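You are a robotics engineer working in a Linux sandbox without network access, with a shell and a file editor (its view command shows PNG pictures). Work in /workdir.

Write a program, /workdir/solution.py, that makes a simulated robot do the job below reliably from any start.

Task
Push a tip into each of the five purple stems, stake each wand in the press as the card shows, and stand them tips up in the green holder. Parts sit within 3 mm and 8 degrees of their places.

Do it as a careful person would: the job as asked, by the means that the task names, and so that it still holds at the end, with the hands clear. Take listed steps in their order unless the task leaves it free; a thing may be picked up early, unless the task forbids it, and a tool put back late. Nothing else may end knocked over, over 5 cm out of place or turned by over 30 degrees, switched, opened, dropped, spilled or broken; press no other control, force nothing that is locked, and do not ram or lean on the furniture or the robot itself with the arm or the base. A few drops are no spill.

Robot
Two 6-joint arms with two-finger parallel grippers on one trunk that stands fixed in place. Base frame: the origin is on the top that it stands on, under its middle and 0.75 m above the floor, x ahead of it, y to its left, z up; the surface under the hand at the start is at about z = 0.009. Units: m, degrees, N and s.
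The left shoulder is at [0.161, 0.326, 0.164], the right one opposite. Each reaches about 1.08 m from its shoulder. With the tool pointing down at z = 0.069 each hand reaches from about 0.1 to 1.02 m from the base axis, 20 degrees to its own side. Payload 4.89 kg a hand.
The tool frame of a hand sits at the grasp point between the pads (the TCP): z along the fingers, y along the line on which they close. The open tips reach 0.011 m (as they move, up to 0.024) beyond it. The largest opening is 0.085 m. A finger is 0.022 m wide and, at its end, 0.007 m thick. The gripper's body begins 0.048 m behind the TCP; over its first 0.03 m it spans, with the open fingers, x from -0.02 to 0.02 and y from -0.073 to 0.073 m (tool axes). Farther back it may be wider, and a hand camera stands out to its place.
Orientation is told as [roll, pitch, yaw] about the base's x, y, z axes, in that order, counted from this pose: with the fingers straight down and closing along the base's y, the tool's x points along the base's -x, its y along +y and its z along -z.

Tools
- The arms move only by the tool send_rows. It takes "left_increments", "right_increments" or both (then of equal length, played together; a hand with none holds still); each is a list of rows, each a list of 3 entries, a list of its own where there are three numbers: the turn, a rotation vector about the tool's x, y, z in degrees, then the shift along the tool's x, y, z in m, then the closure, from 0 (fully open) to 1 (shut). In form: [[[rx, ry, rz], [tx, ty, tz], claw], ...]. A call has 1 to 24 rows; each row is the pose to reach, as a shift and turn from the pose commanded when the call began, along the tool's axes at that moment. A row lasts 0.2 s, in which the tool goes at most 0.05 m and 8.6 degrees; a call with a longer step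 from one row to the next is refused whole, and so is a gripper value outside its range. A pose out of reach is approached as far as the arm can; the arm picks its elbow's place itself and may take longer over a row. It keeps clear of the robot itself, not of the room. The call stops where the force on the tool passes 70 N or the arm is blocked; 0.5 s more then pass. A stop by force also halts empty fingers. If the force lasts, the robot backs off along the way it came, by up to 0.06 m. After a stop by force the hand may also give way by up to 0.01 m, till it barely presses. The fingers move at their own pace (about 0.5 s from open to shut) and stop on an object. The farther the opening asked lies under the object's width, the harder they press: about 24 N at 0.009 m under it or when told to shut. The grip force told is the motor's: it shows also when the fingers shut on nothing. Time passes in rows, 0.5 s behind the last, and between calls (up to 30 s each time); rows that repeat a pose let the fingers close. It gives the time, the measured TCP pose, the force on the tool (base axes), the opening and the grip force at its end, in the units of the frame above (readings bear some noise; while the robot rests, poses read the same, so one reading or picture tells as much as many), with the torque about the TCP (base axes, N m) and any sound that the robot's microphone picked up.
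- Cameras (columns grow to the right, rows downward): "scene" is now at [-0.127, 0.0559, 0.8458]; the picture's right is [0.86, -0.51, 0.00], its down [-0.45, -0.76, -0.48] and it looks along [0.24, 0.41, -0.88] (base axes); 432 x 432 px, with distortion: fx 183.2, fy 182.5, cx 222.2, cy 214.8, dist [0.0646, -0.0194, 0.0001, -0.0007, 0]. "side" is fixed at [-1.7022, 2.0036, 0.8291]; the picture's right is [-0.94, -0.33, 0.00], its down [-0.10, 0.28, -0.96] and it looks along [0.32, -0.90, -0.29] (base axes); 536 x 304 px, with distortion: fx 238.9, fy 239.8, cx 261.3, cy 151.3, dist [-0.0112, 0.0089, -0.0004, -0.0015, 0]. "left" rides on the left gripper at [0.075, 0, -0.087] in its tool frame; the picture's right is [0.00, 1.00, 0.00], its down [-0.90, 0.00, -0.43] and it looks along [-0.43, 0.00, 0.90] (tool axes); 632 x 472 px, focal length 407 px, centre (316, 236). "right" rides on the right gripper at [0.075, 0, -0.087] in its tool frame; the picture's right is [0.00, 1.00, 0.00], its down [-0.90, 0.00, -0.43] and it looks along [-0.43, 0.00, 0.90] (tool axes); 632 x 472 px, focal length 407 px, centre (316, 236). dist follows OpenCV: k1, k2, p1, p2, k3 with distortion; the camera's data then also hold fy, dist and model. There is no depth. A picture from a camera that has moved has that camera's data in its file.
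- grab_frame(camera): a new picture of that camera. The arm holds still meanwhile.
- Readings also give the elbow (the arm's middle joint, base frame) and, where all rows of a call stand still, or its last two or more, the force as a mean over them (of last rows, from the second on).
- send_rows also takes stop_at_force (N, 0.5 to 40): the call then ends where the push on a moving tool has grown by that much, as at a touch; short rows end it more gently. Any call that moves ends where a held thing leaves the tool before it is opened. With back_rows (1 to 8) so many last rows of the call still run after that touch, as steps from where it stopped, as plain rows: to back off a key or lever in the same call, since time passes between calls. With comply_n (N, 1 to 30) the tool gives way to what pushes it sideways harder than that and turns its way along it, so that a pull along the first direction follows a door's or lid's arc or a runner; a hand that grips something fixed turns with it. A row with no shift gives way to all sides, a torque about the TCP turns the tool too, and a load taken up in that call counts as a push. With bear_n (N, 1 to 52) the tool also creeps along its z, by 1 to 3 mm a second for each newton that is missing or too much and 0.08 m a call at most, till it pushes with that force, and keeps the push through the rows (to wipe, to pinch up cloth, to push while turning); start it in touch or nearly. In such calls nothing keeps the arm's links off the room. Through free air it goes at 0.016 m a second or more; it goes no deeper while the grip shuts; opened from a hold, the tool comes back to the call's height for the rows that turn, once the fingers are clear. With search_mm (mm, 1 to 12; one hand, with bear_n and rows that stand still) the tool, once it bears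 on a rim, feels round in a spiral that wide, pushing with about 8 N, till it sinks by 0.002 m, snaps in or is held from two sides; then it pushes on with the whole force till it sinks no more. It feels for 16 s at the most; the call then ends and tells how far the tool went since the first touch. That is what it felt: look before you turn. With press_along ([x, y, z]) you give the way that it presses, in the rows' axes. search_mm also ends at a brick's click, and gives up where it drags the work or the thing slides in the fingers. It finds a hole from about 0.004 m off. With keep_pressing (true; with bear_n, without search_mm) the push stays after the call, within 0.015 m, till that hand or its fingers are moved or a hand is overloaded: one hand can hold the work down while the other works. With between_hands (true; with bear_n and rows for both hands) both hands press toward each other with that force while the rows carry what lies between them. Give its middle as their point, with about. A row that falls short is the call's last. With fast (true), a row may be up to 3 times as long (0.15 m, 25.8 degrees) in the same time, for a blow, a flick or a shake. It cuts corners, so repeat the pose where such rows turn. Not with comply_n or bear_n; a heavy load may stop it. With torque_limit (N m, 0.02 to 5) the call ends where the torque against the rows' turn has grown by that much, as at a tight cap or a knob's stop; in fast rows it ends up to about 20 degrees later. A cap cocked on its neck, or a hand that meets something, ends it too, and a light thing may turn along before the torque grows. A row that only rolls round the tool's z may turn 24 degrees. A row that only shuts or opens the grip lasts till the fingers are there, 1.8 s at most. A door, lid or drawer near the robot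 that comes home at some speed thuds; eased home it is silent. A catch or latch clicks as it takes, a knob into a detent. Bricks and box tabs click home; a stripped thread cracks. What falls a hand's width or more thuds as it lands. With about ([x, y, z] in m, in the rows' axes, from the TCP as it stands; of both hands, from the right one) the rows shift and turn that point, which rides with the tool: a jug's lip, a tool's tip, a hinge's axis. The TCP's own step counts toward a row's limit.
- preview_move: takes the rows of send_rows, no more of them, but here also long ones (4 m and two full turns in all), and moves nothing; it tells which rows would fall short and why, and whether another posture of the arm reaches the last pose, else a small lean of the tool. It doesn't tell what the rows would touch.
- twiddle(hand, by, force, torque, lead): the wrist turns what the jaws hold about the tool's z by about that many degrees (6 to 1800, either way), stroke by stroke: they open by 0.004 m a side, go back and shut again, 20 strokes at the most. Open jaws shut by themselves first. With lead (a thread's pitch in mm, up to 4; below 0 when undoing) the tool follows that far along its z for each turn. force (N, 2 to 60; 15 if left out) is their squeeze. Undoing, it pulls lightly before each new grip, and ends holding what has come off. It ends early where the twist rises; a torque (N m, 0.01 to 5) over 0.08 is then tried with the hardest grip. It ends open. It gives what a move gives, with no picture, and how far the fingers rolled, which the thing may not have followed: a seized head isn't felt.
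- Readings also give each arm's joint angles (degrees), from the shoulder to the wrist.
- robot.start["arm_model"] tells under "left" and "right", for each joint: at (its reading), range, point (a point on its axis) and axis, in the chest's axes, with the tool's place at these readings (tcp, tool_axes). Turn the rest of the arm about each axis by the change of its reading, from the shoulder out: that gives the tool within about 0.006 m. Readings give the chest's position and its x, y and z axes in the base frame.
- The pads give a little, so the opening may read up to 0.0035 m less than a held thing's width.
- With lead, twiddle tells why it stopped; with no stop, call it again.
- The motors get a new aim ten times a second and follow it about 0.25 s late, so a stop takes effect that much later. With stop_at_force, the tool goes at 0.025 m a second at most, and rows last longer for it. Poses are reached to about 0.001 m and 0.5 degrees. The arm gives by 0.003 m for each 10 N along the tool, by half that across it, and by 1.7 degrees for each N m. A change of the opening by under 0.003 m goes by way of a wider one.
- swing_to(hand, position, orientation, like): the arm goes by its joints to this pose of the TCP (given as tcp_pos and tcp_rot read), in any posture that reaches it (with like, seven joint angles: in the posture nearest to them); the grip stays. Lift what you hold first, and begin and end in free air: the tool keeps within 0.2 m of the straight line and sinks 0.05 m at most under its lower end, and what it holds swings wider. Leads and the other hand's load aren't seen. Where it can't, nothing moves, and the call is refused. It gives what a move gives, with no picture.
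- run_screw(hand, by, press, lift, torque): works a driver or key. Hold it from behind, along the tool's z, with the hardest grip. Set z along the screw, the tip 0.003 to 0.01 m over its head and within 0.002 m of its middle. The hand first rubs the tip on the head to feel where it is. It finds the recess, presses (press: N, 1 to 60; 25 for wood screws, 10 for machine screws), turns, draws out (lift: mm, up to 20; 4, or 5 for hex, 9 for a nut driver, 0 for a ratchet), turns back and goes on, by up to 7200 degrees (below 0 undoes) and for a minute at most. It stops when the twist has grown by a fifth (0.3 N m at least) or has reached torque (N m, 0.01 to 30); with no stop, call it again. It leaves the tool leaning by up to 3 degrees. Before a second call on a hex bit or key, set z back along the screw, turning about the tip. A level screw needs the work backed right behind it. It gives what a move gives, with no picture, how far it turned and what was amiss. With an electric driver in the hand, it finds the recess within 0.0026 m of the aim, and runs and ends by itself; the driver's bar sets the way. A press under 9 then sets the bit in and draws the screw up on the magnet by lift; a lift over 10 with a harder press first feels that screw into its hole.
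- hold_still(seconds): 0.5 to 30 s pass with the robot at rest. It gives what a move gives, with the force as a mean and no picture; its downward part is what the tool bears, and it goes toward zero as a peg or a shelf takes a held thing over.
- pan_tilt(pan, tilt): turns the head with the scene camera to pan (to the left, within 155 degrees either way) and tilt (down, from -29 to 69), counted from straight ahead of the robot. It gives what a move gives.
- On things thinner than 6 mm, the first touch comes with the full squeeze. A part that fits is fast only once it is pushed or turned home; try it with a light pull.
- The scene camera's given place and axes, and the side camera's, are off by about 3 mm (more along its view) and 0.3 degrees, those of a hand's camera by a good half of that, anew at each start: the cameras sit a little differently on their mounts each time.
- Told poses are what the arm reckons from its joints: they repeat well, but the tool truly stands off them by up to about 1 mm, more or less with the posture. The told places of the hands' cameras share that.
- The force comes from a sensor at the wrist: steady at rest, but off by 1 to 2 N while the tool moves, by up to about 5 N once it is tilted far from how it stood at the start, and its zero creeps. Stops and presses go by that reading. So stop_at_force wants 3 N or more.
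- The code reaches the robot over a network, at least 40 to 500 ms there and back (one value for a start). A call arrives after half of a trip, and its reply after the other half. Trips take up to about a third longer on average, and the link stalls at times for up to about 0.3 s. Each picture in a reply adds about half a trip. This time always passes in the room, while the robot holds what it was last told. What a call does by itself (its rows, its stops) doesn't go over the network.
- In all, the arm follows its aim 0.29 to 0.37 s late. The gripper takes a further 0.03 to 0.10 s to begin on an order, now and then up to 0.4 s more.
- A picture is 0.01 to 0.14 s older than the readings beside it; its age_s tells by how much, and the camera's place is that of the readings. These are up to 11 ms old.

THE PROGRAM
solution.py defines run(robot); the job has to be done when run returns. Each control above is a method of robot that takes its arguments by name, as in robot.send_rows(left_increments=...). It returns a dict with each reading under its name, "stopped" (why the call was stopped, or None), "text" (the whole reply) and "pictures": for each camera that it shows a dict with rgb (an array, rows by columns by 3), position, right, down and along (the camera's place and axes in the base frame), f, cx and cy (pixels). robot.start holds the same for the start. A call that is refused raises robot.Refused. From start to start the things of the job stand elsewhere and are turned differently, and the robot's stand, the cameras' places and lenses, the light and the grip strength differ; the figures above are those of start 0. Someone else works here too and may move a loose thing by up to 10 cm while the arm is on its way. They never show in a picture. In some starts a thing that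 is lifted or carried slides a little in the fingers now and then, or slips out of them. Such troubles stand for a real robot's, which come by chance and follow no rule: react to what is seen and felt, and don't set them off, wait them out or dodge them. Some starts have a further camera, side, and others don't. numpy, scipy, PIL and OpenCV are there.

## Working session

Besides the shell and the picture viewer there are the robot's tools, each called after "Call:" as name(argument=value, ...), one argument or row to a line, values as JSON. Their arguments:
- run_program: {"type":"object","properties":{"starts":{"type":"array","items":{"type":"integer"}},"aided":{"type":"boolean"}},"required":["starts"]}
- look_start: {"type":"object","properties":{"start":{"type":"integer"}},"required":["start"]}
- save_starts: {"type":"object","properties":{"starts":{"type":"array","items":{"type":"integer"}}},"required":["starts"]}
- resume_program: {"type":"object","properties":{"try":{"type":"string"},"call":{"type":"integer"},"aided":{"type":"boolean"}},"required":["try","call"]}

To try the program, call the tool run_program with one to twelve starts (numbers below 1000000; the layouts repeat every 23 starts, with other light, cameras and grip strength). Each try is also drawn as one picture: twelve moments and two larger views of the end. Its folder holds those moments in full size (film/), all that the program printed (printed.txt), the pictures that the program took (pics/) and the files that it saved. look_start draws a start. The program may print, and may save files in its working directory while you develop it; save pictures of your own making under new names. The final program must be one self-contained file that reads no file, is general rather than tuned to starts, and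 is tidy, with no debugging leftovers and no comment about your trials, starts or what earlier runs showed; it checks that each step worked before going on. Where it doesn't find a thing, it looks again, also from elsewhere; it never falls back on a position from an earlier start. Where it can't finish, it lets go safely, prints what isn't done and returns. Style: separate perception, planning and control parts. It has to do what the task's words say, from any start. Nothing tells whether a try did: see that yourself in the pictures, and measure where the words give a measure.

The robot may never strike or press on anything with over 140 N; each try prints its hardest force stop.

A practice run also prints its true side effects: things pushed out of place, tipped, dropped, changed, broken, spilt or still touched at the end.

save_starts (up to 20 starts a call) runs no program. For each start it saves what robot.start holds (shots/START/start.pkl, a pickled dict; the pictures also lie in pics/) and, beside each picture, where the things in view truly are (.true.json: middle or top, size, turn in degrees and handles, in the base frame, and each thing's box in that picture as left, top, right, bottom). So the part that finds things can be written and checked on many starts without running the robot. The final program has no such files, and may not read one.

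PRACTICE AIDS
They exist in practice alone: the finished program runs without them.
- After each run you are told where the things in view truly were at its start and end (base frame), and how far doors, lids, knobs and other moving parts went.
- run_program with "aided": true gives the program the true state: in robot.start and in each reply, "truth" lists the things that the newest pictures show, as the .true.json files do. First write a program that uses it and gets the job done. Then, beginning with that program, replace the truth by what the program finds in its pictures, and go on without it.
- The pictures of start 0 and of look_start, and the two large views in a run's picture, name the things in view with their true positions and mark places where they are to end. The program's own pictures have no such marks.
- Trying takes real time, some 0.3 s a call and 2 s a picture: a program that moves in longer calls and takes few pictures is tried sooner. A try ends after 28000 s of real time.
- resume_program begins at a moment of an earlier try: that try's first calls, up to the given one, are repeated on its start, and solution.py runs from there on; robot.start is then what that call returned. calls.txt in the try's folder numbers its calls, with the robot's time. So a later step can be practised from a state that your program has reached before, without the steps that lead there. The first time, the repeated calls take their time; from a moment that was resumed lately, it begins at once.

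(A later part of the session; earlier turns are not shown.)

```bash
cd /workdir && cat src/21_outline.py src/22_parts.py
```

```text
def block(x, y, z):
    return lattice(x, y, z)


def drum(radius, low, high):
    """Corners of a many-sided prism round the z axis."""
    ring = radius * np.array([heading(angle) for angle in range(0, 360, 10)])
    return np.r_[ring + low * Z, ring + high * Z]


def gripper_solids(gap):
    """Convex pieces round what the gripper hides from its own camera, in the tool's frame."""
    end, inner = finger_reach(gap), gap / 2
    pad = block((-PAD_HALF, PAD_HALF), (inner + 0.001, inner + PAD_THICK + 0.001), (end - PAD_LEN, end + 0.001))
    back = block((-0.009, 0.009), (inner + 0.002, inner + 0.016), (end - 0.055, end - 0.005))
    links = np.r_[block((-0.016, 0.016), (inner + 0.001, inner + 0.034), (end - 0.055, end - 0.037)),
                  block((-0.020, 0.020), (0.008, 0.068 + 0.11 * gap), [-0.072])]
    return [solid * (1, side, 1) for solid in (pad, back, links) for side in (1, -1)]


def hull_of(pixels):
    """Indices of the convex hull's corners, and the outward normals of the sides that follow them."""
    corners = cv2.convexHull(pixels.astype(np.float32), returnPoints=False)[:, 0]
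    sides = unit(pixels[np.roll(corners, -1)] - pixels[corners])
    normals = sides[:, ::-1] * (1, -1)
    return corners, normals * np.sign(((pixels[corners] - pixels.mean(0)) * normals).sum())


def outside(points, pixels):
    """How far the points lie outside the convex hull of the pixels."""
    corners, normals = hull_of(pixels)
    return (points @ normals.T - (pixels[corners] * normals).sum(1)).max(-1)


def in_sight(view, pixels, border=4):
    """Which pixels lie in the picture and not behind the gripper."""
    seen = np.all((pixels > border) & (pixels < view.size - 1 - border), axis=-1)
    for solid in gripper_solids(view.gap):
        seen &= outside(pixels, view.project(view.tool.apply(solid))) > 0
    return seen


def outline(view, solids, seen, spacing=2.5):
    """Points along the outline of a body of convex pieces that has this pose before the camera: in the body's
    frame, in the picture, and their outward normals there."""
    flats = [view.pixels(seen.apply(solid)) for solid in solids]
    found = []
    for solid, flat in zip(solids, flats):
        corners, normals = hull_of(flat)
        loop = np.r_[corners, corners[0]]
        marks = np.r_[0, np.cumsum(norm(np.diff(flat[loop], axis=0)))]
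        count = int(np.clip(marks[-1] / spacing, 4, 400))
        place = np.interp((np.arange(count) + 0.5) * marks[-1] / count, marks, range(len(loop)))
        side, share = place.astype(int), place[:, None] % 1
        points = solid[loop[side]] * (1 - share) + solid[loop[side + 1]] * share
        pixels = view.pixels(seen.apply(points))
        keep = in_sight(view, pixels) & (seen.apply(points)[:, 2] > 0.02)
        for other in flats:
            if other is not flat:
                keep &= outside(pixels, other) > 1.0
        found.append((points[keep], pixels[keep], normals[side][keep]))
    return tuple(np.concatenate(part) for part in zip(*found))


def sample(image, pixels):
    return ndimage.map_coordinates(image, [pixels[..., 1], pixels[..., 0]], order=1, mode="nearest", output=float)


def find_edges(image, pixels, normals, reach):
    """Along each normal, where the image falls most steeply: how far out that is, and by how much a pixel."""
    steps = np.arange(-reach - 2, reach + 2.1, 0.5)
    profiles = sample(image, pixels[:, None] + steps[:, None] * normals[:, None])
    fall = -2 * ndimage.gaussian_filter1d(profiles, 1.4, axis=1, order=1, mode="nearest")
    peak = 4 + np.argmax(fall[:, 4:-4], axis=1)
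    before, at, after = (fall[np.arange(len(peak)), peak + k] for k in (-1, 0, 1))
    offsets = steps[peak] + 0.25 * (after - before) / np.maximum(2 * at - before - after, 1e-6)
    return np.clip(offsets, -reach, reach), at * (at >= np.maximum(before, after))


@dataclass
class Fit:
    """The fitted values, the points of the body's outline that were looked for, and which lie on an edge."""
    values: np.ndarray
    points: np.ndarray
    matched: np.ndarray

    def support(self, low=-np.inf, high=np.inf, unseen=0.0):
        """The matched share of the outline between two heights of the body."""
        some = self.matched[(self.points[:, 2] >= low) & (self.points[:, 2] <= high)]
        return float(some.mean()) if len(some) > 3 else unseen


def fit_outline(views, colour, solids, place, spread, reaches=(8, 4, 2.5, 2), shown=None):
    """The values for which place(values, view), the body's pose before the camera, lays its outline on the
    colour's edges. The values are expected to lie within about the spread of zero.
    shown(points) tells which points of the body can be seen."""
    spread = np.asarray(spread, float)
    images = [view.strength(colour) for view in views]
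    scaled = np.zeros(len(spread) + 1)
    for reach in reaches:
        matches = []
        for view, image in zip(views, images):
            points, pixels, normals = outline(view, solids, place(scaled[:-1] * spread, view))
            if shown is not None:
                points, pixels, normals = (part[shown(points)] for part in (points, pixels, normals))
            offsets, falls = find_edges(image, pixels, normals, reach)
            matches.append((view, points, pixels + offsets[:, None] * normals, normals, falls))
        trust = np.clip(np.concatenate([match[-1] for match in matches]) / 4 - 0.4, 0, 1)
        if trust.sum() < 8:
            return Fit(scaled[:-1] * spread, np.concatenate([match[1] for match in matches]), trust > 1)

        def misses(guess):
            return np.concatenate([
                ((view.pixels(place(guess[:-1] * spread, view).apply(points)) - edges) * normals).sum(1)
                for view, points, edges, normals, _ in matches]) + 0.15 * guess[-1]

        for _ in range(4):
            miss = misses(scaled)
            slopes = np.array([misses(scaled + 0.01 * step) - miss for step in np.eye(len(scaled))]) / 0.01
            weights = trust / (1 + (miss / (0.3 * reach)) ** 2)
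            scaled -= np.linalg.solve(slopes * weights @ slopes.T + np.eye(len(scaled)), slopes * weights @ miss + scaled)
    FITS.append((matches, misses(scaled), trust, scaled[-1] * 0.15))  # dev
    del FITS[:-3]  # dev
    return Fit(scaled[:-1] * spread, np.concatenate([match[1] for match in matches]),
               (trust > 0) & (np.abs(misses(scaled)) < 1.3))


FITS = []  # dev
RACK_SOLIDS = [block(RACK_X, (-RACK_HALF, RACK_HALF), (0, RACK_TOP))]
TRIGGER_SOLIDS = [block(TRIGGER_X, TRIGGER_Y, (TRIGGER_TOP - 0.004, TRIGGER_TOP))]


def level_pose(values):
    """From a shift and a turn about the vertical."""
    return Pose(np.array(values[:3]), turn(Z, values[3]))


def fit_fixture(views, colour, solids, guess, spread=(0.002, 0.002, 0.0005, 0.5), **options):
    """The pose of something that stands level on the bench, and the support for it."""
    fit = fit_outline(views, colour, solids, lambda values, view: view.camera.inverse() * guess * level_pose(values),
                      spread, **options)
    return guess * level_pose(fit.values), fit.support()


def calibrate(views, rack, turn_spread):
    """The camera's pose on the tool and the yellow rack's pose, from views of the rack from all round."""
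    def place(values, view):
        return (view.tool * CAMERA_MOUNT * Pose.of(values[:6])).inverse() * rack * level_pose(values[6:])

    spread = (0.002, 0.002, 0.003, 0.3, 0.3, 0.3, 0.01, 0.01, 0.0003, turn_spread)
    fit = fit_outline(views, "yellow", RACK_SOLIDS, place, spread, (16, 8, 4, 2.5, 2))
    return CAMERA_MOUNT * Pose.of(fit.values[:6]), rack * level_pose(fit.values[6:]), fit.support()


def fixture_shift(view, station, name):
    """How far a rack or the press seems to lie off its place in this view; the arm's posture makes the difference."""
    spread = (0.001, 0.001, 0.00002, 0.01)
    if name == "press":
        guess = station
        pose, support = fit_fixture([view], "black", TRIGGER_SOLIDS, guess, spread, reaches=(5, 3, 2),
                                    shown=lambda points: points[:, 2] > TRIGGER_TOP - 1e-4)
    else:
        guess = station * Pose(RACK_Y[name] * Y, np.eye(3))
        pose, support = fit_fixture([view], name, RACK_SOLIDS, guess, spread, reaches=(5, 3, 2))
    log("   shift", name, ((pose.p - guess.p) * 1000).round(2), round(support, 2))  # dev
    return (pose.p - guess.p) * (support > 0.45 and norm(pose.p - guess.p) < 0.002)


STEM_SOLIDS = [drum(CAP_R, 0.0003, CAP_LEN), drum(SHAFT_R, CAP_LEN, STEM_LEN - 0.0003)]
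STEM_CORE = np.r_[drum(0.7 * CAP_R, 0.003, CAP_LEN - 0.002)[::6], np.outer(np.linspace(0.027, 0.051, 12), Z)]


def rod_frame(rod):
    return Pose(rod.foot, np.column_stack([*across(rod.axis), rod.axis]))


def directions(count):
    """Unit vectors spread evenly over the sphere."""
    heights = np.linspace(-1, 1, count)
    return np.array([np.sqrt(1 - z * z) * heading(137.508 * k) + z * Z for k, z in enumerate(heights)])


def nudged(rod, values):
    """The rod shifted, and turned about a point near its middle."""
    pivot = rod.at(0.02)
    return Rod(rod.foot - pivot, rod.axis).moved(Pose.of(values).shifted(pivot))


def fit_stem(views, rod, spread, shown, reaches=(8, 4, 2.5, 2)):
    """The stem near this rod, and its fit. shown(points) tells which places can be seen."""
    fit = fit_outline(views, "purple", STEM_SOLIDS,
                      lambda values, view: view.camera.inverse() * rod_frame(nudged(rod, values)),
                      spread, reaches, lambda points: shown(rod_frame(rod).apply(points)))
    return nudged(rod, fit.values), fit


def clear_of_floor(rod):
    """Tells which points of a stem are neither down in a rack's hole nor in the shade at its foot."""
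    floor = RACK_TOP + 0.002 if rod.lean < 45 and rod.foot[2] > HOLE_FLOOR / 2 else 0.002
    return lambda points: points[:, 2] > floor


def crossing(origins, rays):
    """The point nearest to all rays, and how far it is from the farthest."""
    flat = np.eye(3) - rays[:, :, None] * rays[:, None, :]
    point = np.linalg.solve(flat.sum(0) + 1e-9 * np.eye(3), np.einsum("kij,kj->i", flat, origins))
    return point, norm(np.einsum("kij,kj->ki", flat, point - origins)).max()


class Shadow:
    """What is purple in a view, leaving out the drawings on the card."""

    def __init__(self, view, card):
        self.view = view
        mask = ndimage.binary_closing(view.mask("purple"), iterations=2)
        for patch in blobs(ndimage.binary_fill_holes(mask) & ~mask, 1):
            mask[patch[:, 1], patch[:, 0]] = np.median(view.rgb[patch[:, 1], patch[:, 0]]) < 50
        self.mask = mask.astype(np.float32)
        self.open = np.zeros(mask.shape, np.uint8)
        self.open[2:-2, 2:-2] = 1
        self.hide(view.tool, gripper_solids(view.gap))
        self.hide(card, [np.array([(share * CARD_RISE[0], y, share * CARD_RISE[1])
                                   for share in np.linspace(0.25, 1, 12)
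                                   for y in np.linspace(-CARD_HALF, CARD_HALF, 20)])])

    def hide(self, pose, solids):
        for solid in solids:
            seen = self.view.camera.local(pose.apply(solid))
            pixels = self.view.pixels(seen[seen[:, 2] > 0.01])
            if len(pixels) > 2:
                cv2.fillConvexPoly(self.open, cv2.convexHull(np.round(pixels).astype(np.int32)), 0)

    def caps(self):
        """For each thick spot, the ray to it and how far off it would be if it were a cap."""
        depth = cv2.GaussianBlur(ndimage.distance_transform_edt(self.mask), (0, 0), 1.5)
        spots = np.argwhere((depth > 4) & (depth == ndimage.maximum_filter(depth, 11)))
        return [(self.view.rays(spot[::-1])[0], CAP_R * self.view.focal[0] / (depth[tuple(spot)] + 1)) for spot in spots]

    def votes(self, points):
        """For each point 1 on purple, -1 off it and 0 out of sight."""
        pixels = self.view.project(points)
        return (2 * sample(self.mask, pixels) - 1) * sample(self.open, pixels)

    def vote(self, rod):
        return self.votes(rod_frame(rod).apply(STEM_CORE)).mean()


def guess_stems(shadows):
    """Rods where two views agree on a cap, each pointing the way that is most purple."""
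    caps = [(shadow.view.camera.p, *cap) for shadow in shadows for cap in shadow.caps()]
    ways = directions(700)
    for pair in itertools.combinations(caps, 2):
        origins, rays, ranges = (np.array(part) for part in zip(*pair))
        if norm(origins[0] - origins[1]) < 0.03:
            continue
        middle, miss = crossing(origins, rays)
        sizes = norm(middle - origins) / ranges
        if miss < 0.003 and 0 < middle[2] < 0.12 and sizes.min() > 0.55 and sizes.max() < 1.7:
            shafts = middle + ways[:, None] * np.linspace(0.014, 0.041, 10)[:, None]
            scores = sum(shadow.votes(shafts).mean(1) for shadow in shadows)
            axis = ways[np.argmax(np.where(shafts[:, -1, 2] > -0.002, scores, -np.inf))]
            yield Rod(middle - CAP_LEN / 2 * axis, axis)


def find_stems(views, card):
    """Every stem that at least two of the views show, however it stands or lies."""
    shadows = [Shadow(view, card) for view in views]

    def votes(rod):
        return np.array([shadow.vote(rod) for shadow in shadows])

    stems = []
    for guess in sorted(guess_stems(shadows), key=lambda rod: -votes(rod).sum()):
        if votes(guess).sum() < 0.7:
            continue
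        showing = list(itertools.compress(views, votes(guess) > 0))
        rod, _ = fit_stem(showing, guess, (0.003,) * 3 + (10,) * 3, clear_of_floor(guess), (8, 4))
        rod, fit = fit_stem(showing, rod, (0.003,) * 3 + (10,) * 3, clear_of_floor(rod), (6, 3, 2))
        support = fit.support()
        log("   stem?", rod.foot.round(4), rod.axis.round(2), round(support, 2), votes(rod).round(1))  # dev
        if support > 0.45 and (votes(rod) > 0.3).sum() >= 2 and votes(rod).sum() > 1:
            stems.append(rod)
            for shadow in shadows:
                shadow.hide(rod_frame(rod), STEM_SOLIDS)
    return stems


def refit_stem(view, rod):
    """The stem as this one view shows it, if it is still within a few millimetres of the rod; else None."""
    sight = unit(rod.at(CAP_LEN) - view.camera.p)
    sideways = unit(np.cross(sight, Z))
    ways = np.array([sideways, np.cross(sideways, sight if rod.lean > 30 or sight[2] > -0.7 else Z)])

    def moved(values):
        return nudged(rod, np.r_[values[:2] @ ways, values[2] * Z])

    fit = fit_outline([view], "purple", STEM_SOLIDS, lambda values, _: view.camera.inverse() * rod_frame(moved(values)),
                      (0.001, 0.001, 2), shown=lambda points: clear_of_floor(rod)(rod_frame(rod).apply(points)))
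    supports = fit.support(), fit.support(CAP_LEN + 0.001, unseen=1), fit.support(STEM_LEN - 0.001, unseen=1)
    log("   refit", ((moved(fit.values).foot - rod.foot) * 1000).round(2), np.round(supports, 2), len(fit.points))  # dev
    return moved(fit.values) if min(supports) > 0.35 else None


def fit_held_stem(view, hold):
    """Where the stem is between the fingers, in the tool's frame, or None if it isn't to be seen there."""
    view = view.from_tool()

    def lit(points):
        return (np.abs(points[:, 0]) > PAD_HALF + 0.001) | (points[:, 2] > finger_reach(view.gap) + 0.001)

    found, fit = fit_stem([view], hold, (0.0001, 0.0005, 0.0001, 0.3, 0.1, 0.3), lit, (5, 3, 2))
    log("   held", ((found.foot - hold.foot) * 1000).round(2), round(angle_between(found.axis, hold.axis), 1), round(fit.support(), 2), len(fit.points))  # dev
    return found if fit.support() > 0.7 else hold


TIP_SOLIDS = [drum(SHANK_R, 0, SHANK_LEN), drum(HEAD_R, SHANK_LEN, TIP_LEN - 0.001)]


def fit_tip(views, rod, spread, floor=-1.0):
    fit = fit_outline(views, "white", TIP_SOLIDS,
                      lambda values, view: view.camera.inverse() * rod_frame(nudged(rod, values)),
                      spread, (4, 2.5, 2), lambda points: rod_frame(rod).apply(points)[:, 2] > floor)
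    return nudged(rod, fit.values), fit.support()


def find_card(views, station):
    """The card's pose from the red line along its foot, or None."""
    usual = station * Pose(np.r_[CARD_FOOT, 0], np.eye(3))
    pixels = [(view, np.argwhere(view.mask("red"))[:, ::-1]) for view in views]
    points = usual.local(np.concatenate([np.zeros((0, 3))] + [
        view.on_level(some, CARD_LINE[2]) for view, some in pixels if len(some)]))
    points = points[(np.abs(points[:, 0]) < 0.12) & (np.abs(points[:, 1]) < CARD_HALF + 0.1)]
    if len(points) < 100:
        return None
    bands = []
    for angle in np.arange(-30, 30.1, 0.5):
        counts, edges = np.histogram(points @ heading(angle), np.arange(-0.2, 0.2, 0.001))
        counts = ndimage.gaussian_filter1d(counts.astype(float), 2)
        bands.append((counts.max(), angle, edges[np.argmax(counts)]))
    _, angle, far = max(bands)
    spans = np.sort(points[np.abs(points @ heading(angle) - far) < 0.004] @ heading(angle + 90))
    line = max(np.split(spans, np.nonzero(np.diff(spans) > 0.015)[0] + 1), key=len)
    if np.ptp(line) < 0.08:
        return None
    end = spans[spans < line[0] + 2 * CARD_LINE[1]][-3]
    return usual * level_pose((0, 0, 0, angle)) * Pose(np.r_[far - CARD_LINE[0], end - CARD_LINE[1], 0], np.eye(3))
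```

```bash
cd /workdir && cat src/30_kin.py
```

```text
# ======================================================================
# Planning
# ======================================================================

HOVER = 0.045  # how far above a part the hand stops to look at it


class ArmModel:
    """Kinematics of one arm, elbow up and wrist down. Joint angles are in radians."""

    LOW = np.radians([-165, -85, 12, -55, 18, -172])
    HIGH = np.radians([165, 95, 157.5, 262, 162, 172])

    def __init__(self, model, chest):
        point = np.array(model["point"]) + chest
        tcp = np.array(model["tcp"]) + chest
        hinge = np.array(model["axis"][1])

        def in_plane(v):
            return norm(v - (v @ hinge) * hinge)

        self.base = point[0]
        self.guard = 0.024  # the room that the robot keeps between the hand and the arm's foot
        self.shoulder_offset = abs((point[1] - point[0]) @ hinge)
        self.wrist_offset = abs((point[5] - point[0]) @ hinge)
        self.upper = in_plane(point[3] - point[1])
        self.fore = in_plane(point[4] - point[3])
        self.wrist = abs((tcp - point[5]) @ np.array(model["axis"][5]))
        self.tool = abs((tcp - point[5]) @ np.array(model["axis"][6]))

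    def _chain(self, q):
        out = np.array([np.cos(q[0]), np.sin(q[0]), 0.0])
        left = np.array([-out[1], out[0], 0.0])
        elbow = self.base + self.upper * (np.sin(q[1]) * out + np.cos(q[1]) * Z)
        wrist = elbow + self.fore * (np.sin(q[1] + q[2]) * out + np.cos(q[1] + q[2]) * Z)
        dip = q[1] + q[2] - q[3]
        link = np.cos(dip) * out - np.sin(dip) * Z
        centre = wrist - self.wrist_offset * left + self.wrist * link
        z = -np.sin(q[4]) * (np.sin(dip) * out + np.cos(dip) * Z) - np.cos(q[4]) * left
        x = np.sin(q[5]) * np.cross(z, link) - np.cos(q[5]) * link
        return left, elbow, wrist, centre, Pose(centre + self.tool * z, np.c_[x, np.cross(z, x), z])

    def pose(self, q):
        return self._chain(q)[-1]

    def joints(self, pose):
        """The joint angles that give the pose, or None."""
        z = pose.R[:, 2]
        centre = pose.p - self.tool * z - self.base
        radius = norm(centre[:2])
        if radius < self.wrist_offset + 0.02:
            return None
        pan = np.arctan2(centre[1], centre[0]) + np.arcsin(self.wrist_offset / radius)
        out = np.array([np.cos(pan), np.sin(pan), 0.0])
        dip = (np.arctan2(-z @ out, -z[2]) + np.pi) % (2 * np.pi) - np.pi
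        link = np.cos(dip) * out - np.sin(dip) * Z
        far, high = (centre - self.wrist * link) @ out, centre[2] - self.wrist * link[2]
        cosine = (far ** 2 + high ** 2 - self.upper ** 2 - self.fore ** 2) / (2 * self.upper * self.fore)
        if abs(cosine) > 1:
            return None
        elbow = np.arccos(cosine)
        lift = np.arctan2(far, high) - np.arctan2(self.fore * np.sin(elbow), self.upper + self.fore * cosine)
        bend = np.arccos(np.clip(z[0] * out[1] - z[1] * out[0], -1, 1))
        roll = np.arctan2(-pose.R[:, 1] @ link, -pose.R[:, 0] @ link)
        q = np.array([pan, lift, elbow, lift + elbow - dip, bend, roll])
        return q if np.all((q > self.LOW) & (q < self.HIGH)) else None

    def links(self, q):
        """Capsules (start, end, radius) from the arm's foot to its flange."""
        left, elbow, wrist, centre, pose = self._chain(q)
        side = -self.shoulder_offset * left
        bend = wrist - self.wrist_offset * left
        return [(self.base * [1, 1, 0], self.base - 0.09 * Z, 0.074),
                (self.base, self.base + 1.03 * side, 0.062),
                (self.base + side, elbow + side, 0.050),
                (elbow + 1.1 * side, elbow, 0.058),
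                (elbow, wrist, 0.042),
                (wrist + 0.01 * left, bend, 0.045),
                (bend + 0.2 * (bend - centre), centre, 0.045),
                (centre - 0.02 * pose.R[:, 2], centre + 0.07 * pose.R[:, 2], 0.043)]


def finger_points(gap):
    """Points over both fingers, in the tool's frame."""
    end, inner = finger_reach(gap), gap / 2
    depths = np.r_[np.arange(0, 0.02, 0.0025), np.linspace(0.02, PAD_LEN, 5)]
    one = np.r_[lattice(np.linspace(-PAD_HALF, PAD_HALF, 7), [inner, inner + PAD_THICK], end - depths),
                lattice(np.linspace(-0.007, 0.007, 4), [inner + 0.013], end - 0.006 - depths)]
    return np.r_[one, one * [1, -1, 1]]


def body_spheres(gap):
    """Spheres (x, y, z, radius) over the finger linkage, the body and the camera, in the tool's frame."""
    end, inner = finger_reach(gap), gap / 2
    knuckle = (0.056 + 0.11 * gap, -0.067 - 0.28 * gap)
    outer_link = np.linspace((inner + 0.025, end - 0.050), knuckle, 7)
    inner_link = np.linspace((inner + 0.008, end - 0.044), (0.013, -0.077), 7)
    spheres = []
    for link in (outer_link, inner_link):
        for k, (y, z) in enumerate(link):
            half = 0.008 if k < 2 else 0.013
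            spheres += [(x, side * y, z, 0.009) for x in (-half, 0, half) for side in (-1, 1)]
    spheres += [(0, y, -0.068, 0.022) for y in (-0.018, 0, 0.018)]
    spheres += [(0.022 * heading(a)[0], 0.022 * heading(a)[1], -0.112, 0.019) for a in range(0, 360, 45)]
    spheres += [(0, 0, z, 0.040) for z in (-0.13, -0.15)]
    spheres += [(-0.046, y, z, 0.016) for y in (-0.008, 0.008) for z in (-0.092, -0.113)]
    spheres += [(0.082, y, -0.099, 0.021) for y in (-0.012, 0.012)] + [(0.052, 0, -0.113, 0.014)]
    return np.array(spheres)


def capsule_spheres(capsules):
    return np.concatenate([np.c_[np.linspace(a, b, n), np.full(n, r)]
                           for a, b, r in capsules for n in [2 + int(norm(b - a) / r)]])


class Capsules:
    def __init__(self, capsules):
        self.starts, self.ends, self.radii = (np.array(part, float) for part in zip(*capsules))

    def distance(self, points):
        middle = points.mean(0)
        rough = segment_distance(middle[None], self.starts, self.ends)[0] - self.radii
        near = rough <= max(norm(points - middle).max() + 0.05, rough.min())
        return (segment_distance(points, self.starts[near], self.ends[near]) - self.radii[near]).min(1)


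def part_capsules(rod, length):
    """Capsules round a tip, a stem or a wand, told apart by their length."""
    if length == TIP_LEN:
        return [(rod.at(HEAD_R), rod.at(length - HEAD_R), HEAD_R)]
    return [(rod.at(0.005), rod.at(CAP_LEN - 0.005), CAP_R + 0.001), (rod.at(CAP_LEN), rod.at(length - 0.002), SHAFT_R)]


class Obstacles:
    """The station, the card, the loose parts and the rest of the robot, as a distance field."""

    def __init__(self, station, card, capsules=()):
        self.station = station
        boxes = PRESS_BOXES + ROOM_BOXES + MIRRORED_BOXES
        boxes = boxes + [(a, b, -d, -c, e, f) for a, b, c, d, e, f in MIRRORED_BOXES]
        for y in RACK_Y.values():
            boxes.append((*RACK_X, y - RACK_HALF, y + RACK_HALF, 0, RACK_TOP))
            boxes.append((RACK_X[0] - 0.024, RACK_X[1] + 0.024, y - 0.012, y + 0.012, 0, 0.002))
            boxes.append((RACK_X[0] - 0.018, RACK_X[1] + 0.018, y - 0.005, y + 0.005, 0, 0.005))
        self.boxes = np.array(boxes, float)
        tubes = [(station.apply(np.multiply(a, side)), station.apply(np.multiply(b, side)), radius)
                 for radius, points in MIRRORED_TUBES for a, b in zip(points, points[1:])
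                 for side in ([1, 1, 1], [1, -1, 1])]
        self.capsules = Capsules(tubes + list(capsules))
        self.card_face = card * Pose(np.zeros(3), turn(Y, angle_between(Z, (CARD_RISE[0], 0, CARD_RISE[1]))))
        self.card_box = np.array([[-0.002, 0.06, -CARD_HALF - 0.005, CARD_HALF + 0.005, 0, norm(CARD_RISE) + 0.004]])

    def distance(self, points):
        local = self.station.local(points)
        middle = local.mean(0)
        rough = box_distance(middle[None], self.boxes)[0]
        near = rough <= max(norm(local - middle).max() + 0.05, rough.min())
        return np.minimum.reduce([box_distance(local, self.boxes[near]).min(1), self.capsules.distance(points),
                                  box_distance(self.card_face.local(points), self.card_box)[:, 0]])


class Planner:
    """Judges poses and finds ways for one arm among given obstacles."""

    BODY_MARGIN, ARM_MARGIN = 0.003, 0.012

    def __init__(self, arm, obstacles, gap, load=()):
        self.arm, self.obstacles = arm, obstacles
        self.fingers, self.body = finger_points(gap), body_spheres(gap)
        self.load = capsule_spheres(load) if load else None

    def rooms(self, pose):
        """The least room round the fingers, and round the rest of hand and arm; below zero where it can't be."""
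        q = self.arm.joints(pose)
        if q is None:
            return -1.0, -1.0
        body, radii = pose.apply(self.body[:, :3]), self.body[:, 3]
        room = (self.obstacles.distance(body) - radii).min() - self.BODY_MARGIN
        if room < -0.004:
            return room, room
        fingers, links = pose.apply(self.fingers), self.arm.links(q)
        limb = capsule_spheres(links[3:])
        return self.obstacles.distance(fingers).min(), min(
            room,
            (self.obstacles.distance(limb[:, :3]) - limb[:, 3]).min() - self.ARM_MARGIN,
            (Capsules(links[3:5]).distance(body) - radii).min() - self.ARM_MARGIN,
            (Capsules(links[:3]).distance(body) - radii).min() - self.arm.guard,
            Capsules(links[:2]).distance(fingers[::7]).min() - self.arm.guard)

    def load_room(self, pose):
        if self.load is None:
            return np.inf
        return (self.obstacles.distance(pose.apply(self.load[:, :3])) - self.load[:, 3]).min()

    def clearance(self, pose):
        return min(*self.rooms(pose), self.load_room(pose))

    def strain(self, pose):
        """Zero in a comfortable posture, about one for each joint at its limit."""
        q = self.arm.joints(pose)
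        slack = np.degrees(np.minimum(q - self.arm.LOW, self.arm.HIGH - q))
        return float((np.clip(1 - slack / [20, 15, 8, 15, 25, 12], 0, 1) ** 2).sum())

    def cost(self, pose, rise):
        """How awkward it is to come down to the pose from so far above it; infinite where that can't be done."""
        rooms, strain = np.full(2, np.inf), 0.0
        for share in (0, 1, 0.25, 0.6):
            stop = raised(pose, share * rise)
            rooms = np.minimum(rooms, self.rooms(stop))
            if rooms.min() < 0.001:
                return np.inf
            strain = max(strain, self.strain(stop))
        return 1.5 * (np.clip(1 - rooms / (0.005, 0.008), 0, 1) ** 2).sum() + strain

    def travel(self, start, goal):
        """The cost of the joints' way between two poses."""
        q0, q1 = self.arm.joints(start), self.arm.joints(goal)
        return 0.0 if q0 is None else 0.1 * norm(q1 - q0)

    def lookouts(self, target, bearing, tilt, distance):
        """Free poses from which the camera sees the target from about this bearing and tilt, the nearest first."""
        changes = lattice(range(-45, 46, 15), (0, -10, 10, -20), (0, 0.04, 0.08))
        for swing, lean, back in changes[np.argsort(np.abs(changes) @ (1, 1.6, 450), kind="stable")]:
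            pose = camera_pose(target, bearing + swing, tilt + lean, distance + back)
            if self.clearance(pose) > 0.012 and self.strain(pose) < 0.5:
                yield pose

    def _swing(self, start, goal, straight):
        """Poses between two poses, turned as the joints would turn them."""
        q0, q1 = self.arm.joints(start), self.arm.joints(goal)
        if q0 is None or q1 is None:
            return None
        count = 2 + int(max(norm(goal.p - start.p) / 0.008, np.degrees(np.abs(q1 - q0)).max() / 3))
        poses = []
        for share in np.linspace(0, 1, count):
            pose = self.arm.pose(q0 + share * (q1 - q0))
            line = start.p + share * (goal.p - start.p)
            poses.append(Pose(line if straight else np.r_[pose.p[:2], max(pose.p[2], line[2])], pose.R))
        return poses

    def _smooth(self, poses):
        joints = [self.arm.joints(pose) for pose in poses]
        return all(q is not None for q in joints) and np.degrees(np.abs(np.diff(joints, axis=0))).max() < 12

    def _free(self, poses, margin):
        return all(self.clearance(poses[k]) >= margin for k in sorted(range(len(poses)), key=lambda k: k % 8))

    def way(self, start, goal):
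        """Three legs of poses from start to goal: up, across and down, no higher than needed. None if there is none."""
        low, top = sorted((start.p[2], goal.p[2]))
        leaving = min(self.clearance(start) - 0.001, 0.0)
        levels = [low] + [top + rise for rise in (0, 0.02, 0.04, 0.07, 0.10, 0.14, 0.19, 0.25)]
        for margin, level, straight in itertools.product((0.009, 0.004), levels, (True, False)):
            up, down = (raised(pose, max(level - pose.p[2], 0)) for pose in (start, goal))
            swing = self._swing(up, down, straight) if self._free([up, down], margin) else None
            if swing is None:
                continue
            rising, sinking = straight_line(start, up), straight_line(down, goal)
            if (self._free(swing, margin) and self._smooth(rising + swing + sinking)
                    and self._free(rising, leaving) and self._free(sinking, -0.001)):
                return [rising, swing, sinking]
        return None


def raised(pose, rise):
    """The pose so far above this one that a part between the fingers stays between them."""
    return pose.shifted(rise * unit(Z - pose.R[2, 1] * pose.R[:, 1]))


def carried(pose, rod, goal, hinge=None):
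    """Where the pose gets to if it goes along with the rod to the goal, turned only about the hinge if there is one."""
    twist = np.cross(rod.axis, goal.axis)
    twist = twist if hinge is None else (twist @ hinge) * hinge
    axes = turn(twist, np.degrees(np.arctan2(norm(twist), rod.axis @ goal.axis)))
    return Pose(goal.foot + axes @ (pose.p - rod.foot), axes @ pose.R)


def probes(radius):
    """Level offsets at which to try a hole: none at first, then two rings."""
    return [np.zeros(3)] + [size * radius * heading(angle + 30 * size) for size in (1, 2) for angle in range(0, 360, 60)]


def camera_pose(target, bearing, tilt, distance):
    """The tool's pose when its camera faces the target from this bearing, so far tilted from the vertical."""
    cos, sin = heading(tilt)[:2]
    along, right = -sin * heading(bearing) - cos * Z, np.cross(heading(bearing), Z)
    axes = np.c_[right, np.cross(along, right), along] @ CAMERA_MOUNT.R.T
    return Pose(target - distance * along - axes @ CAMERA_MOUNT.p, axes)


def grip_axes(axis, closing, slant):
    """Tool axes for a grip on a rod. At slant 0 the fingers come end on over its top; above 0 the camera is
    on the side of its top, below 0 on the side of its foot."""
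    side = np.cross(axis, closing)
    cos, sin = heading(slant)[:2]
    return np.c_[cos * side + sin * axis, closing, sin * side - cos * axis]


def finger_end_pose(point, axes, gap):
    """The pose that puts the middle between the finger ends at the point."""
    return Pose(point - finger_reach(gap) * axes[:, 2], axes)
```

```bash
cd /workdir && cat src/31_grips.py src/40_hand.py src/41_mover.py
```

```text
@dataclass(frozen=True)
class Grip:
    """How the fingers hold a rod: their slant, and how far along and beyond its axis the middle of their ends is."""
    slant: float
    along: float
    beyond: float
    width: float
    opening: float
    cost: float = 0.0

    def pose(self, rod, closing):
        point = rod.at(self.along) + np.sign(self.slant) * self.beyond * np.cross(rod.axis, closing)
        return finger_end_pose(point, grip_axes(rod.axis, closing, self.slant), self.width)

    def poses(self, rod, rolls=(0, -12, 12)):
        """The grip from all round an upright rod, or from above a lying one."""
        angles = range(0, 360, 15) if rod.lean < 30 else [side + roll for side in (0, 180) for roll in rolls]
        poses = [self.pose(rod, turn(rod.axis, angle) @ across(rod.axis)[0]) for angle in angles]
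        return [pose for pose in poses if pose.R[2, 2] < 0.01]

    @property
    def bare(self):
        """How much of the rod's foot the fingers leave free."""
        return self.along - PAD_HALF * abs(heading(self.slant)[1])


def shaft_grips(rod):
    """Grips on the shaft with which a stem or a wand can be stood in a hole."""
    slants, best = ((0, 15, 30, 45, 60), 0) if rod.lean < 30 else ((15, 25, 35, 45, 55, 65, 75), rod.lean / 2)
    return [Grip(side * slant, 0.036, min(0.004 * heading(slant)[1], 0.0065 - PAD_HALF * heading(slant)[0])
                 if rod.lean > 60 else 0.002 * heading(slant)[1], 2 * SHAFT_R, opening,
                 abs(slant - best) / 50 + 0.2 * (side > 0 and slant > 20) + cost)
            for slant in slants for side in ((1, -1) if slant else (1,)) for opening, cost in ((0.021, 0), (0.013, 0.6))]


def cap_grips(slants):
    """Grips on the cap that keep the fingers off the trigger while the wand lies in the press."""
    grips = []
    for slant in slants:
        cos, sin = heading(slant)[:2]
        start, corner = (0.0138, 0.0182) if slant >= 60 else (0.0145, 0.007 / cos)
        ahead = corner - PAD_HALF
        grips.append(Grip(slant, start + ahead * sin, ahead * cos, 2 * CAP_R, 0.028, abs(slant - 60) / 60))
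    return grips


def loose_grips():
    """Any grip with which a stem or a wand can be taken out of a tight spot."""
    return [Grip(side * slant, along, 0.006 - PAD_HALF * abs(heading(slant)[0]), width, width + 0.008,
                 abs(slant - 90) / 50 + cost)
            for slant in (90, 75, 105, 60, 120, 45, 130, 140, 150, 180) for side in (1, -1)
            for along, width, cost in ((CAP_LEN / 2, 2 * CAP_R, 0), (0.036, 2 * SHAFT_R, 0.2), (0.050, 2 * SHAFT_R, 0.6))]


def tip_grips(rod):
    """Grips on a tip's head that leave its shank free."""
    if rod.lean < 30:
        return [Grip(slant, 0.015, 0.002 * abs(heading(slant)[1]), 2 * HEAD_R, 0.018, abs(slant) / 40 + 0.2 * (slant < 0))
                for slant in (0, 15, -15, 30, -30, 45)]
    return [Grip(side * slant, 0.014 + 0.008 * heading(slant)[0], 0.0015 - PAD_HALF * heading(slant)[0], 2 * HEAD_R, 0.016,
                 (85 - slant) / 30 + 0.2 * (side < 0)) for slant in (85, 75, 65, 55, 45) for side in (1, -1)]


@dataclass(frozen=True, eq=False)
class Transfer:
    """How a part is moved: the grip, the tool's poses at both ends, and where the part is let go."""
    grip: Grip
    pick: Pose
    place: Pose
    target: Rod
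    cost: float


def plan_transfer(arm, obstacles, start, rod, grips, targets):
    """The easiest transfer of the rod to one of the targets, or None. targets(grip) gives pairs of rod and cost."""
    best = Transfer(None, None, None, None, np.inf)
    for grip in sorted(grips, key=lambda grip: grip.cost):
        if grip.cost + 0.3 >= best.cost:
            break
        planner = Planner(arm, obstacles, grip.opening)
        picks = [(cost + grip.cost + 0.5 * planner.travel(start, pose), pose)
                 for pose in grip.poses(rod) for cost in [planner.cost(pose, HOVER)] if cost < best.cost]
        least = min((cost for cost, _ in picks), default=np.inf)
        for target, extra in targets(grip):
            for place in grip.poses(target) if least + extra < best.cost else ():
                cost = extra + planner.cost(place, HOVER)
                for pick_cost, pick in picks if least + cost < best.cost else ():
                    total = cost + pick_cost + planner.travel(pick, place)
                    if total < best.cost:
                        best = Transfer(grip, pick, place, target, total)
    return best if best.grip else None


@dataclass(eq=False)
class Part:
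    rod: Rod
    length: float
    staked: bool = False
    lost: bool = False
    setbacks: int = 0


class World:
    """What is known of the station and the parts."""

    def __init__(self, arm, station, body):
        self.arm, self.body = arm, body
        self.station, self.card = station, station * Pose(np.r_[CARD_FOOT, 0] - 0.04 * X, np.eye(3))
        self.stems, self.tips = [], []

    def rack(self, colour):
        return self.station * Pose(RACK_Y[colour] * Y, np.eye(3))

    def holes(self, colour):
        """Where parts stand in the rack."""
        floor = RACK_TOP - SHANK_LEN if colour == "black" else HOLE_FLOOR
        return [Rod(self.rack(colour).apply((x, 0, floor)), Z) for x in HOLE_X]

    def groove(self):
        """Where a wand lies in the press."""
        return Rod(np.array([STOP_X - WAND_LEN, GROOVE_Y, GROOVE_Z]), X).moved(self.station)

    def stands_in(self, part, colour):
        return not part.lost and part.rod.lean < 6 and any(
            norm(part.rod.foot - hole.foot) < 0.003 for hole in self.holes(colour))

    def in_press(self, part):
        groove = self.groove()
        return norm(part.rod.foot - groove.foot) < 0.012 and angle_between(part.rod.axis, groove.axis) < 12

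    def capsules(self, *without):
        return [capsule for part in self.stems + self.tips if part not in without and not part.lost
                for capsule in part_capsules(part.rod, part.length)]

    def obstacles(self, *without):
        return Obstacles(self.station, self.card, self.body + self.capsules(*without))

    def free_holes(self, colour, without=None):
        others = Capsules(self.body + self.capsules(without))
        return [hole for hole in self.holes(colour) if others.distance(hole.at([0.012, 0.025])).min() > CAP_R + 0.002]

    def plan(self, start, part, grips, targets):
        return plan_transfer(self.arm, self.obstacles(part), start, part.rod, grips, targets)

    def plan_standing(self, start, part, holes):
        """A transfer that stands the stem or wand in one of the holes, rather an early one."""
        def targets(grip):
            short = max(RACK_TOP - HOLE_FLOOR + 0.0015 - grip.bare, 0.0015)
            return [(Rod(hole.at(short), Z), 0.25 * k) for k, hole in enumerate(holes)]

        grips = cap_grips((60, 55, 50, 45, 40)) if self.in_press(part) else shaft_grips(part.rod)
        return self.plan(start, part, grips, targets)

    def plan_laying(self, start, part):
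        """A transfer that lays the wand in the groove, a little short of the stop and above the trigger."""
        groove = self.groove()
        target = Rod(groove.at(-0.003) + 0.0015 * Z, groove.axis)
        return self.plan(start, part, cap_grips((60, 65)), lambda grip: [(target, 0)])

    def plan_tipping(self, start, tip, stem):
        target = Rod(stem.rod.at(STEM_LEN - SHANK_LEN), Z)
        return self.plan(start, tip, tip_grips(tip.rod), lambda grip: [(target, 0)])

    def clear_spots(self, part):
        """Places on the bench where the part can lie with room round it, the roomiest first."""
        obstacles, spots = self.obstacles(part), []
        foot = Capsules([(self.arm.base * (1, 1, 0), self.arm.base, 0.16)])
        for x, y, angle in lattice(np.arange(-0.16, 0.23, 0.02), np.arange(0.18, BENCH_EDGE - 0.04, 0.02), range(0, 360, 30)):
            rod = Rod(np.array([x, y, CAP_R + 0.001]) - 0.015 * heading(angle), heading(angle)).moved(self.station)
            points = rod.at(np.linspace(0, part.length, 5)) + 0.014 * Z
            room = min(obstacles.distance(points).min(), foot.distance(points).min())
            if room > 0.022:
                spots.append((obstacles.distance(rod.at([0.06, 0.09]) + 0.07 * Z).min(), rod))
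        return [rod for _, rod in sorted(spots, key=lambda spot: -spot[0])]

    def plan_freeing(self, start, part, holes):
        """A transfer that lays the part where it can be taken up for one of the holes."""
        obstacles, spots = self.obstacles(part), []
        for rod in self.clear_spots(part)[:150]:
            if len(spots) < 6 and all(angle_between(rod.axis, spot.axis) > 20 for spot, _ in spots):
                grips = [grip for grip in shaft_grips(rod) if grip.cost < 0.15]
                onward = plan_transfer(self.arm, obstacles, start, rod, grips, lambda grip: [(hole, 0) for hole in holes])
                if onward:
                    spots.append((rod, onward.cost))
        return self.plan(start, part, loose_grips(), lambda grip: spots)

    def plan_racking(self, start, loose):
        """Which of the loose stems to move next, and how. Those in tight spots go first, while there is most room."""
        for part in loose:
            holes = self.free_holes("yellow", part)
            if part.rod.lean > 30 and not plan_transfer(self.arm, self.obstacles(*loose), start, part.rod,
                                                        shaft_grips(part.rod), lambda grip: [(hole, 0) for hole in holes]):
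                transfer = self.plan_freeing(start, part, holes)
                if transfer:
                    return part, transfer
        awkward = []
        for part in sorted(loose, key=lambda part: -part.rod.lean):
            transfer = self.plan_standing(start, part, self.free_holes("yellow", part))
            if transfer and transfer.cost < 1.2:
                return part, transfer
            awkward += [(part, transfer)] if transfer else []
        if awkward:
            return min(awkward, key=lambda choice: choice[1].cost)
        for part in loose:
            transfer = self.plan_freeing(start, part, self.free_holes("yellow", part))
            if transfer:
                return part, transfer
        return loose[0], None


# ======================================================================
# Control
# ======================================================================

class Setback(Exception):
    """A step didn't work; the job looks again and goes on from what it sees."""


def spaced(path, step, twist, eased=False):
    """Poses along the path that lie no more than the step and the twist apart."""
    costs = [max(norm(b.p - a.p) / step, norm((a.inverse() * b).rotvec()) / twist, 1e-9) for a, b in zip(path, path[1:])]
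    marks = np.r_[0, np.cumsum(costs)]
    strides = np.ones(int(np.ceil(marks[-1])))
    if eased and marks[-1] > 0.2:
        strides = np.r_[0.4, strides[1:], 0.5, 0.2]
    places = np.interp(np.cumsum(strides) / strides.sum() * marks[-1], marks, range(len(path)))
    return [between(path[k], path[k + 1], place - k) for place in places for k in [min(int(place), len(path) - 2)]]


class Hand:
    """One arm's hand: sends it along poses and keeps its last readings."""

    def __init__(self, robot, side):
        self.robot, self.side, self.reply = robot, side, robot.start
        self.aim = self.pose
        self.closure = float(np.clip(1 - self.gap / FULL_GAP, 0, 1))
        self.heard = ""

    def reading(self, name):
        return np.array(self.reply[f"{self.side}_{name}"], float)

    @property
    def pose(self):
        axes = Rotation.from_euler("xyz", self.reading("tcp_rot"), degrees=True).as_matrix() @ TOOL_DOWN
        return Pose(self.reading("tcp_pos"), axes)

    @property
    def gap(self):
        return float(np.clip(self.reading("finger_gap"), 0, FULL_GAP))

    @property
    def force(self):
        return self.reading("force")

    def send(self, poses, **options):
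        """One row for each pose. Tells why the hand stopped early: "touch", "loss" or "block"; else None."""
        for first in range(0, len(poses), 24):
            start, batch = self.aim, poses[first:first + 24]
            steps = [start.inverse() * pose for pose in batch]
            rows = [[step.rotvec().tolist(), step.p.tolist(), self.closure] for step in steps]
            self.reply = self.robot.send_rows(**{self.side + "_increments": rows}, **options)
            self.heard += " ".join(line for line in self.reply["text"].splitlines() if line.startswith("heard"))
            self.aim, stopped = batch[-1], self.reply["stopped"]
            if stopped and "as was asked" in stopped:
                line = [pose for a, b in zip([start] + batch, batch) for pose in straight_line(a, b, 0.0001)]
                self.aim = line[np.argmin(norm(np.array([pose.p for pose in line]) - self.pose.p))]
                return "touch"
            if stopped or "out of reach" in self.reply["text"] or norm(self.pose.p - self.aim.p) > 0.008:
                log("STOP", stopped, self.force, self.pose.p - self.aim.p, [k for k in self.reply["text"].splitlines() if "reach" in k])  # dev
                self.aim = self.pose
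                return "loss" if "left the tool" in (stopped or "") else "block"
        return None

    def falls_short(self, poses):
        """Whether the robot would keep the hand from one of these poses because of its own body."""
        steps = [self.aim.inverse() * pose for pose in poses]
        rows = [[step.rotvec().tolist(), step.p.tolist(), self.closure] for step in steps]
        return "meet the robot" in self.robot.preview_move(**{self.side + "_increments": rows})["text"]

    def follow(self, legs):
        """Through free air along the legs, easing into and out of each, and to rest."""
        return self.send([pose for leg in legs for pose in spaced(leg, 0.035, 8.0, eased=True)] + [legs[-1][-1]] * 2)

    def move(self, pose, step=0.012, rest=0, **options):
        """Straight to the pose, by no more than the step in a row, with some rows of rest at the end."""
        return self.send(spaced([self.aim, pose], step, 4.0) + [pose] * rest, **options)

    def shift(self, shift, **options):
        return self.move(self.aim.shifted(shift), **options)

    def grip(self, gap):
        self.closure = 1 - gap / FULL_GAP
        self.send([self.aim])


class Mover:
    """Moves the hand, with what it holds, among the things of the world, and takes its pictures."""

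    def __init__(self, hand, world):
        self.hand, self.world = hand, world
        self.mount = CAMERA_MOUNT
        self.part = self.hold = None

    def planner(self, gap=None):
        load = part_capsules(self.hold, self.part.length) if self.part else ()
        return Planner(self.world.arm, self.world.obstacles(self.part), self.hand.gap if gap is None else gap, load)

    def check(self, stop):
        """Passes a touch on, and raises a setback if the part has left the fingers or the arm was blocked."""
        if self.part and (stop == "loss" or self.hand.gap < 0.0015):
            self.forget()
            raise Setback("the part slipped out of the fingers")
        if stop == "block":
            raise Setback("the arm was blocked")
        return stop == "touch"

    def forget(self):
        self.part.rod, self.part.lost = self.hold.moved(self.hand.pose), True
        self.part = self.hold = None

    def reach(self, goal):
        """Goes to the pose if there is a free way to it."""
        legs = self.planner().way(self.hand.aim, goal)
        if legs:
            self.check(self.hand.follow(legs))
        return bool(legs)

    def go(self, goal):
        if not self.reach(goal):
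            raise Setback("there is no free way")

    def move(self, pose, **options):
        return self.check(self.hand.move(pose, **options))

    def rise(self, height, **options):
        return self.move(raised(self.hand.aim, height), **options)

    def open_wide(self):
        """Rises till there is room to open the fingers fully, and opens them."""
        planner = self.planner(FULL_GAP)
        poses = [raised(self.hand.aim, rise) for rise in np.arange(0, 0.16, 0.02)]
        self.go(next((pose for pose in poses if planner.clearance(pose) > 0.01 and pose.p[2] > 0.11), poses[-1]))
        self.hand.grip(FULL_GAP)

    def foot(self):
        """Where the lower end of the held part is."""
        return self.hand.pose.apply(self.hold.foot)

    def line_up(self, pose, tolerance):
        """Comes down to the pose, always in the same way, till the joints' friction is made up for."""
        goal = pose.apply(self.hold.foot)
        for _ in range(4):
            start = pose.shifted((0.001, 0.001, 0.004))
            rows = spaced([self.hand.aim, start], 0.012, 4.0) + [start] + spaced([start, pose], 0.002, 4.0) + [pose]
            self.check(self.hand.send(rows))
            miss = goal - self.foot()
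            log("   line", (miss * 1000).round(2))  # dev
            if norm(miss[:2]) < tolerance:
                break
            pose = pose.shifted(0.85 * miss)

    def look(self):
        picture = self.hand.robot.grab_frame(camera=self.hand.side)["pictures"][self.hand.side]
        view = View(picture, self.hand.pose, self.hand.gap)
        view.camera = view.tool * self.mount
        record(self, picture, view)  # dev
        return view

    def look_at(self, target, bearing, tilt, distance):
        """A list with one view of a point of the station, or an empty one where the arm finds no pose for it."""
        station = self.world.station
        poses = self.planner().lookouts(station.apply(target), bearing + station.rotvec()[2], tilt, distance)
        return [self.look()] if any(self.reach(pose) for pose in itertools.islice(poses, 5)) else []


class Surveyor:
    """Takes the views from which the station, the camera's mount and the parts are found."""

    # Each look is a point of the station, and the camera's bearing, tilt and distance from it.
    ROUND = [((0.08, 0.30, 0.02), 180, 25, 0.30), ((0.06, 0.29, 0.02), 135, 42, 0.21), ((0.03, 0.30, 0.02), 90, 25, 0.28),
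             ((0.03, 0.30, 0.02), 0, 25, 0.27), ((0.05, 0.31, 0.02), -90, 25, 0.27)]
    GREEN = ((0.06, -0.285, 0.02), 90, 25, 0.22)

    def __init__(self, mover):
        self.mover, self.world = mover, mover.world

    def survey(self):
        mover, world = self.mover, self.world
        mover.hand.grip(FULL_GAP)
        green = mover.look_at(*self.GREEN)
        views = [view for look in self.ROUND for view in mover.look_at(*look)]
        world.station = sight_station(green + views) or world.station
        rack = self._calibrate(views, green, world.rack("yellow"), 2.0)
        holder, support = fit_fixture(green, "green", RACK_SOLIDS, world.rack("green"), (0.006, 0.003, 0.0005, 0.5),
                                      reaches=(16, 8, 4, 2)) if green else (None, 0)
        if support < 0.5:
            raise Setback("the green holder isn't to be seen")
        left = unit((rack.p - holder.p) * (1, 1, 0))
        self._calibrate(views, green, Pose(rack.p * (1, 1, 0), np.c_[np.cross(left, Z), left, Z]), 0.02)
        world.card = find_card(views, world.station) or world.card
        world.tips = [Part(hole, TIP_LEN) for hole in world.holes("black")]
        for tip in world.tips:
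            tip.rod, support = fit_tip(views, tip.rod, (0.0001, 0.0001, 0.00001, 0.2, 0.2, 0.01), RACK_TOP + 0.001)
            log("   tip", tip.rod.foot.round(4), tip.rod.axis.round(3), round(support, 2))  # dev
            tip.lost = support < 0.1
        self.update_stems(views)

    def _calibrate(self, views, others, rack, turn_spread):
        mount, rack, support = calibrate(views, rack, turn_spread) if len(views) > 2 else (None, None, 0)
        if support < 0.6:
            raise Setback("the yellow rack isn't to be seen")
        log("calibrated", rack.p.round(4), round(support, 2), ((CAMERA_MOUNT.inverse() * mount).p * 1000).round(2))  # dev
        self.mover.mount, self.world.station = mount, rack * Pose(-RACK_Y["yellow"] * Y, np.eye(3))
        for view in views + others:
            view.camera = view.tool * mount
        return rack

    def update_stems(self, views):
        """Matches the stems in these views with the known ones."""
        world = self.world
        found, shadows = find_stems(views, world.card), [Shadow(view, world.card) for view in views]
        for part in world.stems:
            same = [rod for rod in found if norm(rod.at(CAP_LEN / 2) - part.rod.at(CAP_LEN / 2)) < CAP_R]
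            if same and not part.lost:
                part.rod = same[0]
                found.remove(same[0])
            elif sum(shadow.vote(part.rod) for shadow in shadows) < -1.2:
                part.lost = True
        lost = [part for part in world.stems if part.lost]
        distances = np.array([[norm(rod.foot - part.rod.foot) for rod in found] for part in lost])
        pairs = list(zip(*linear_sum_assignment(distances.reshape(len(lost), len(found)))))
        for row, column in pairs:
            lost[row].rod, lost[row].lost = found[column], False
        fresh = [rod for column, rod in enumerate(found) if column not in [pair[1] for pair in pairs]]
        world.stems += [Part(rod, STEM_LEN) for rod in fresh[:WANDS - len(world.stems)]]

    def search_stems(self):
        """Looks over the bench, beginning where a lost stem was last, till all five are known."""
        world = self.world
        spots = [(x, y, 0.01) for y in (0.30, 0.15, 0.0, -0.15, -0.30) for x in (-0.10, 0.04, 0.18)]
        last = [world.station.local(part.rod.foot) * (1, 1, 0) + 0.01 * Z for part in world.stems if part.lost]
        spots = last + sorted(spots, key=lambda spot: norm(spot - last[0])) if last else spots
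        for spot in spots:
            views = []
            for bearing, tilt in ((0, 15), (70, 30), (-70, 30)):
                if sum(not part.lost for part in world.stems) == WANDS:
                    return
                if self.mover.hand.gap < 0.08:
                    self.mover.open_wide()
                views += self.mover.look_at(spot, bearing, tilt, 0.26)
                if len(views) > 1:
                    self.update_stems(views)
```

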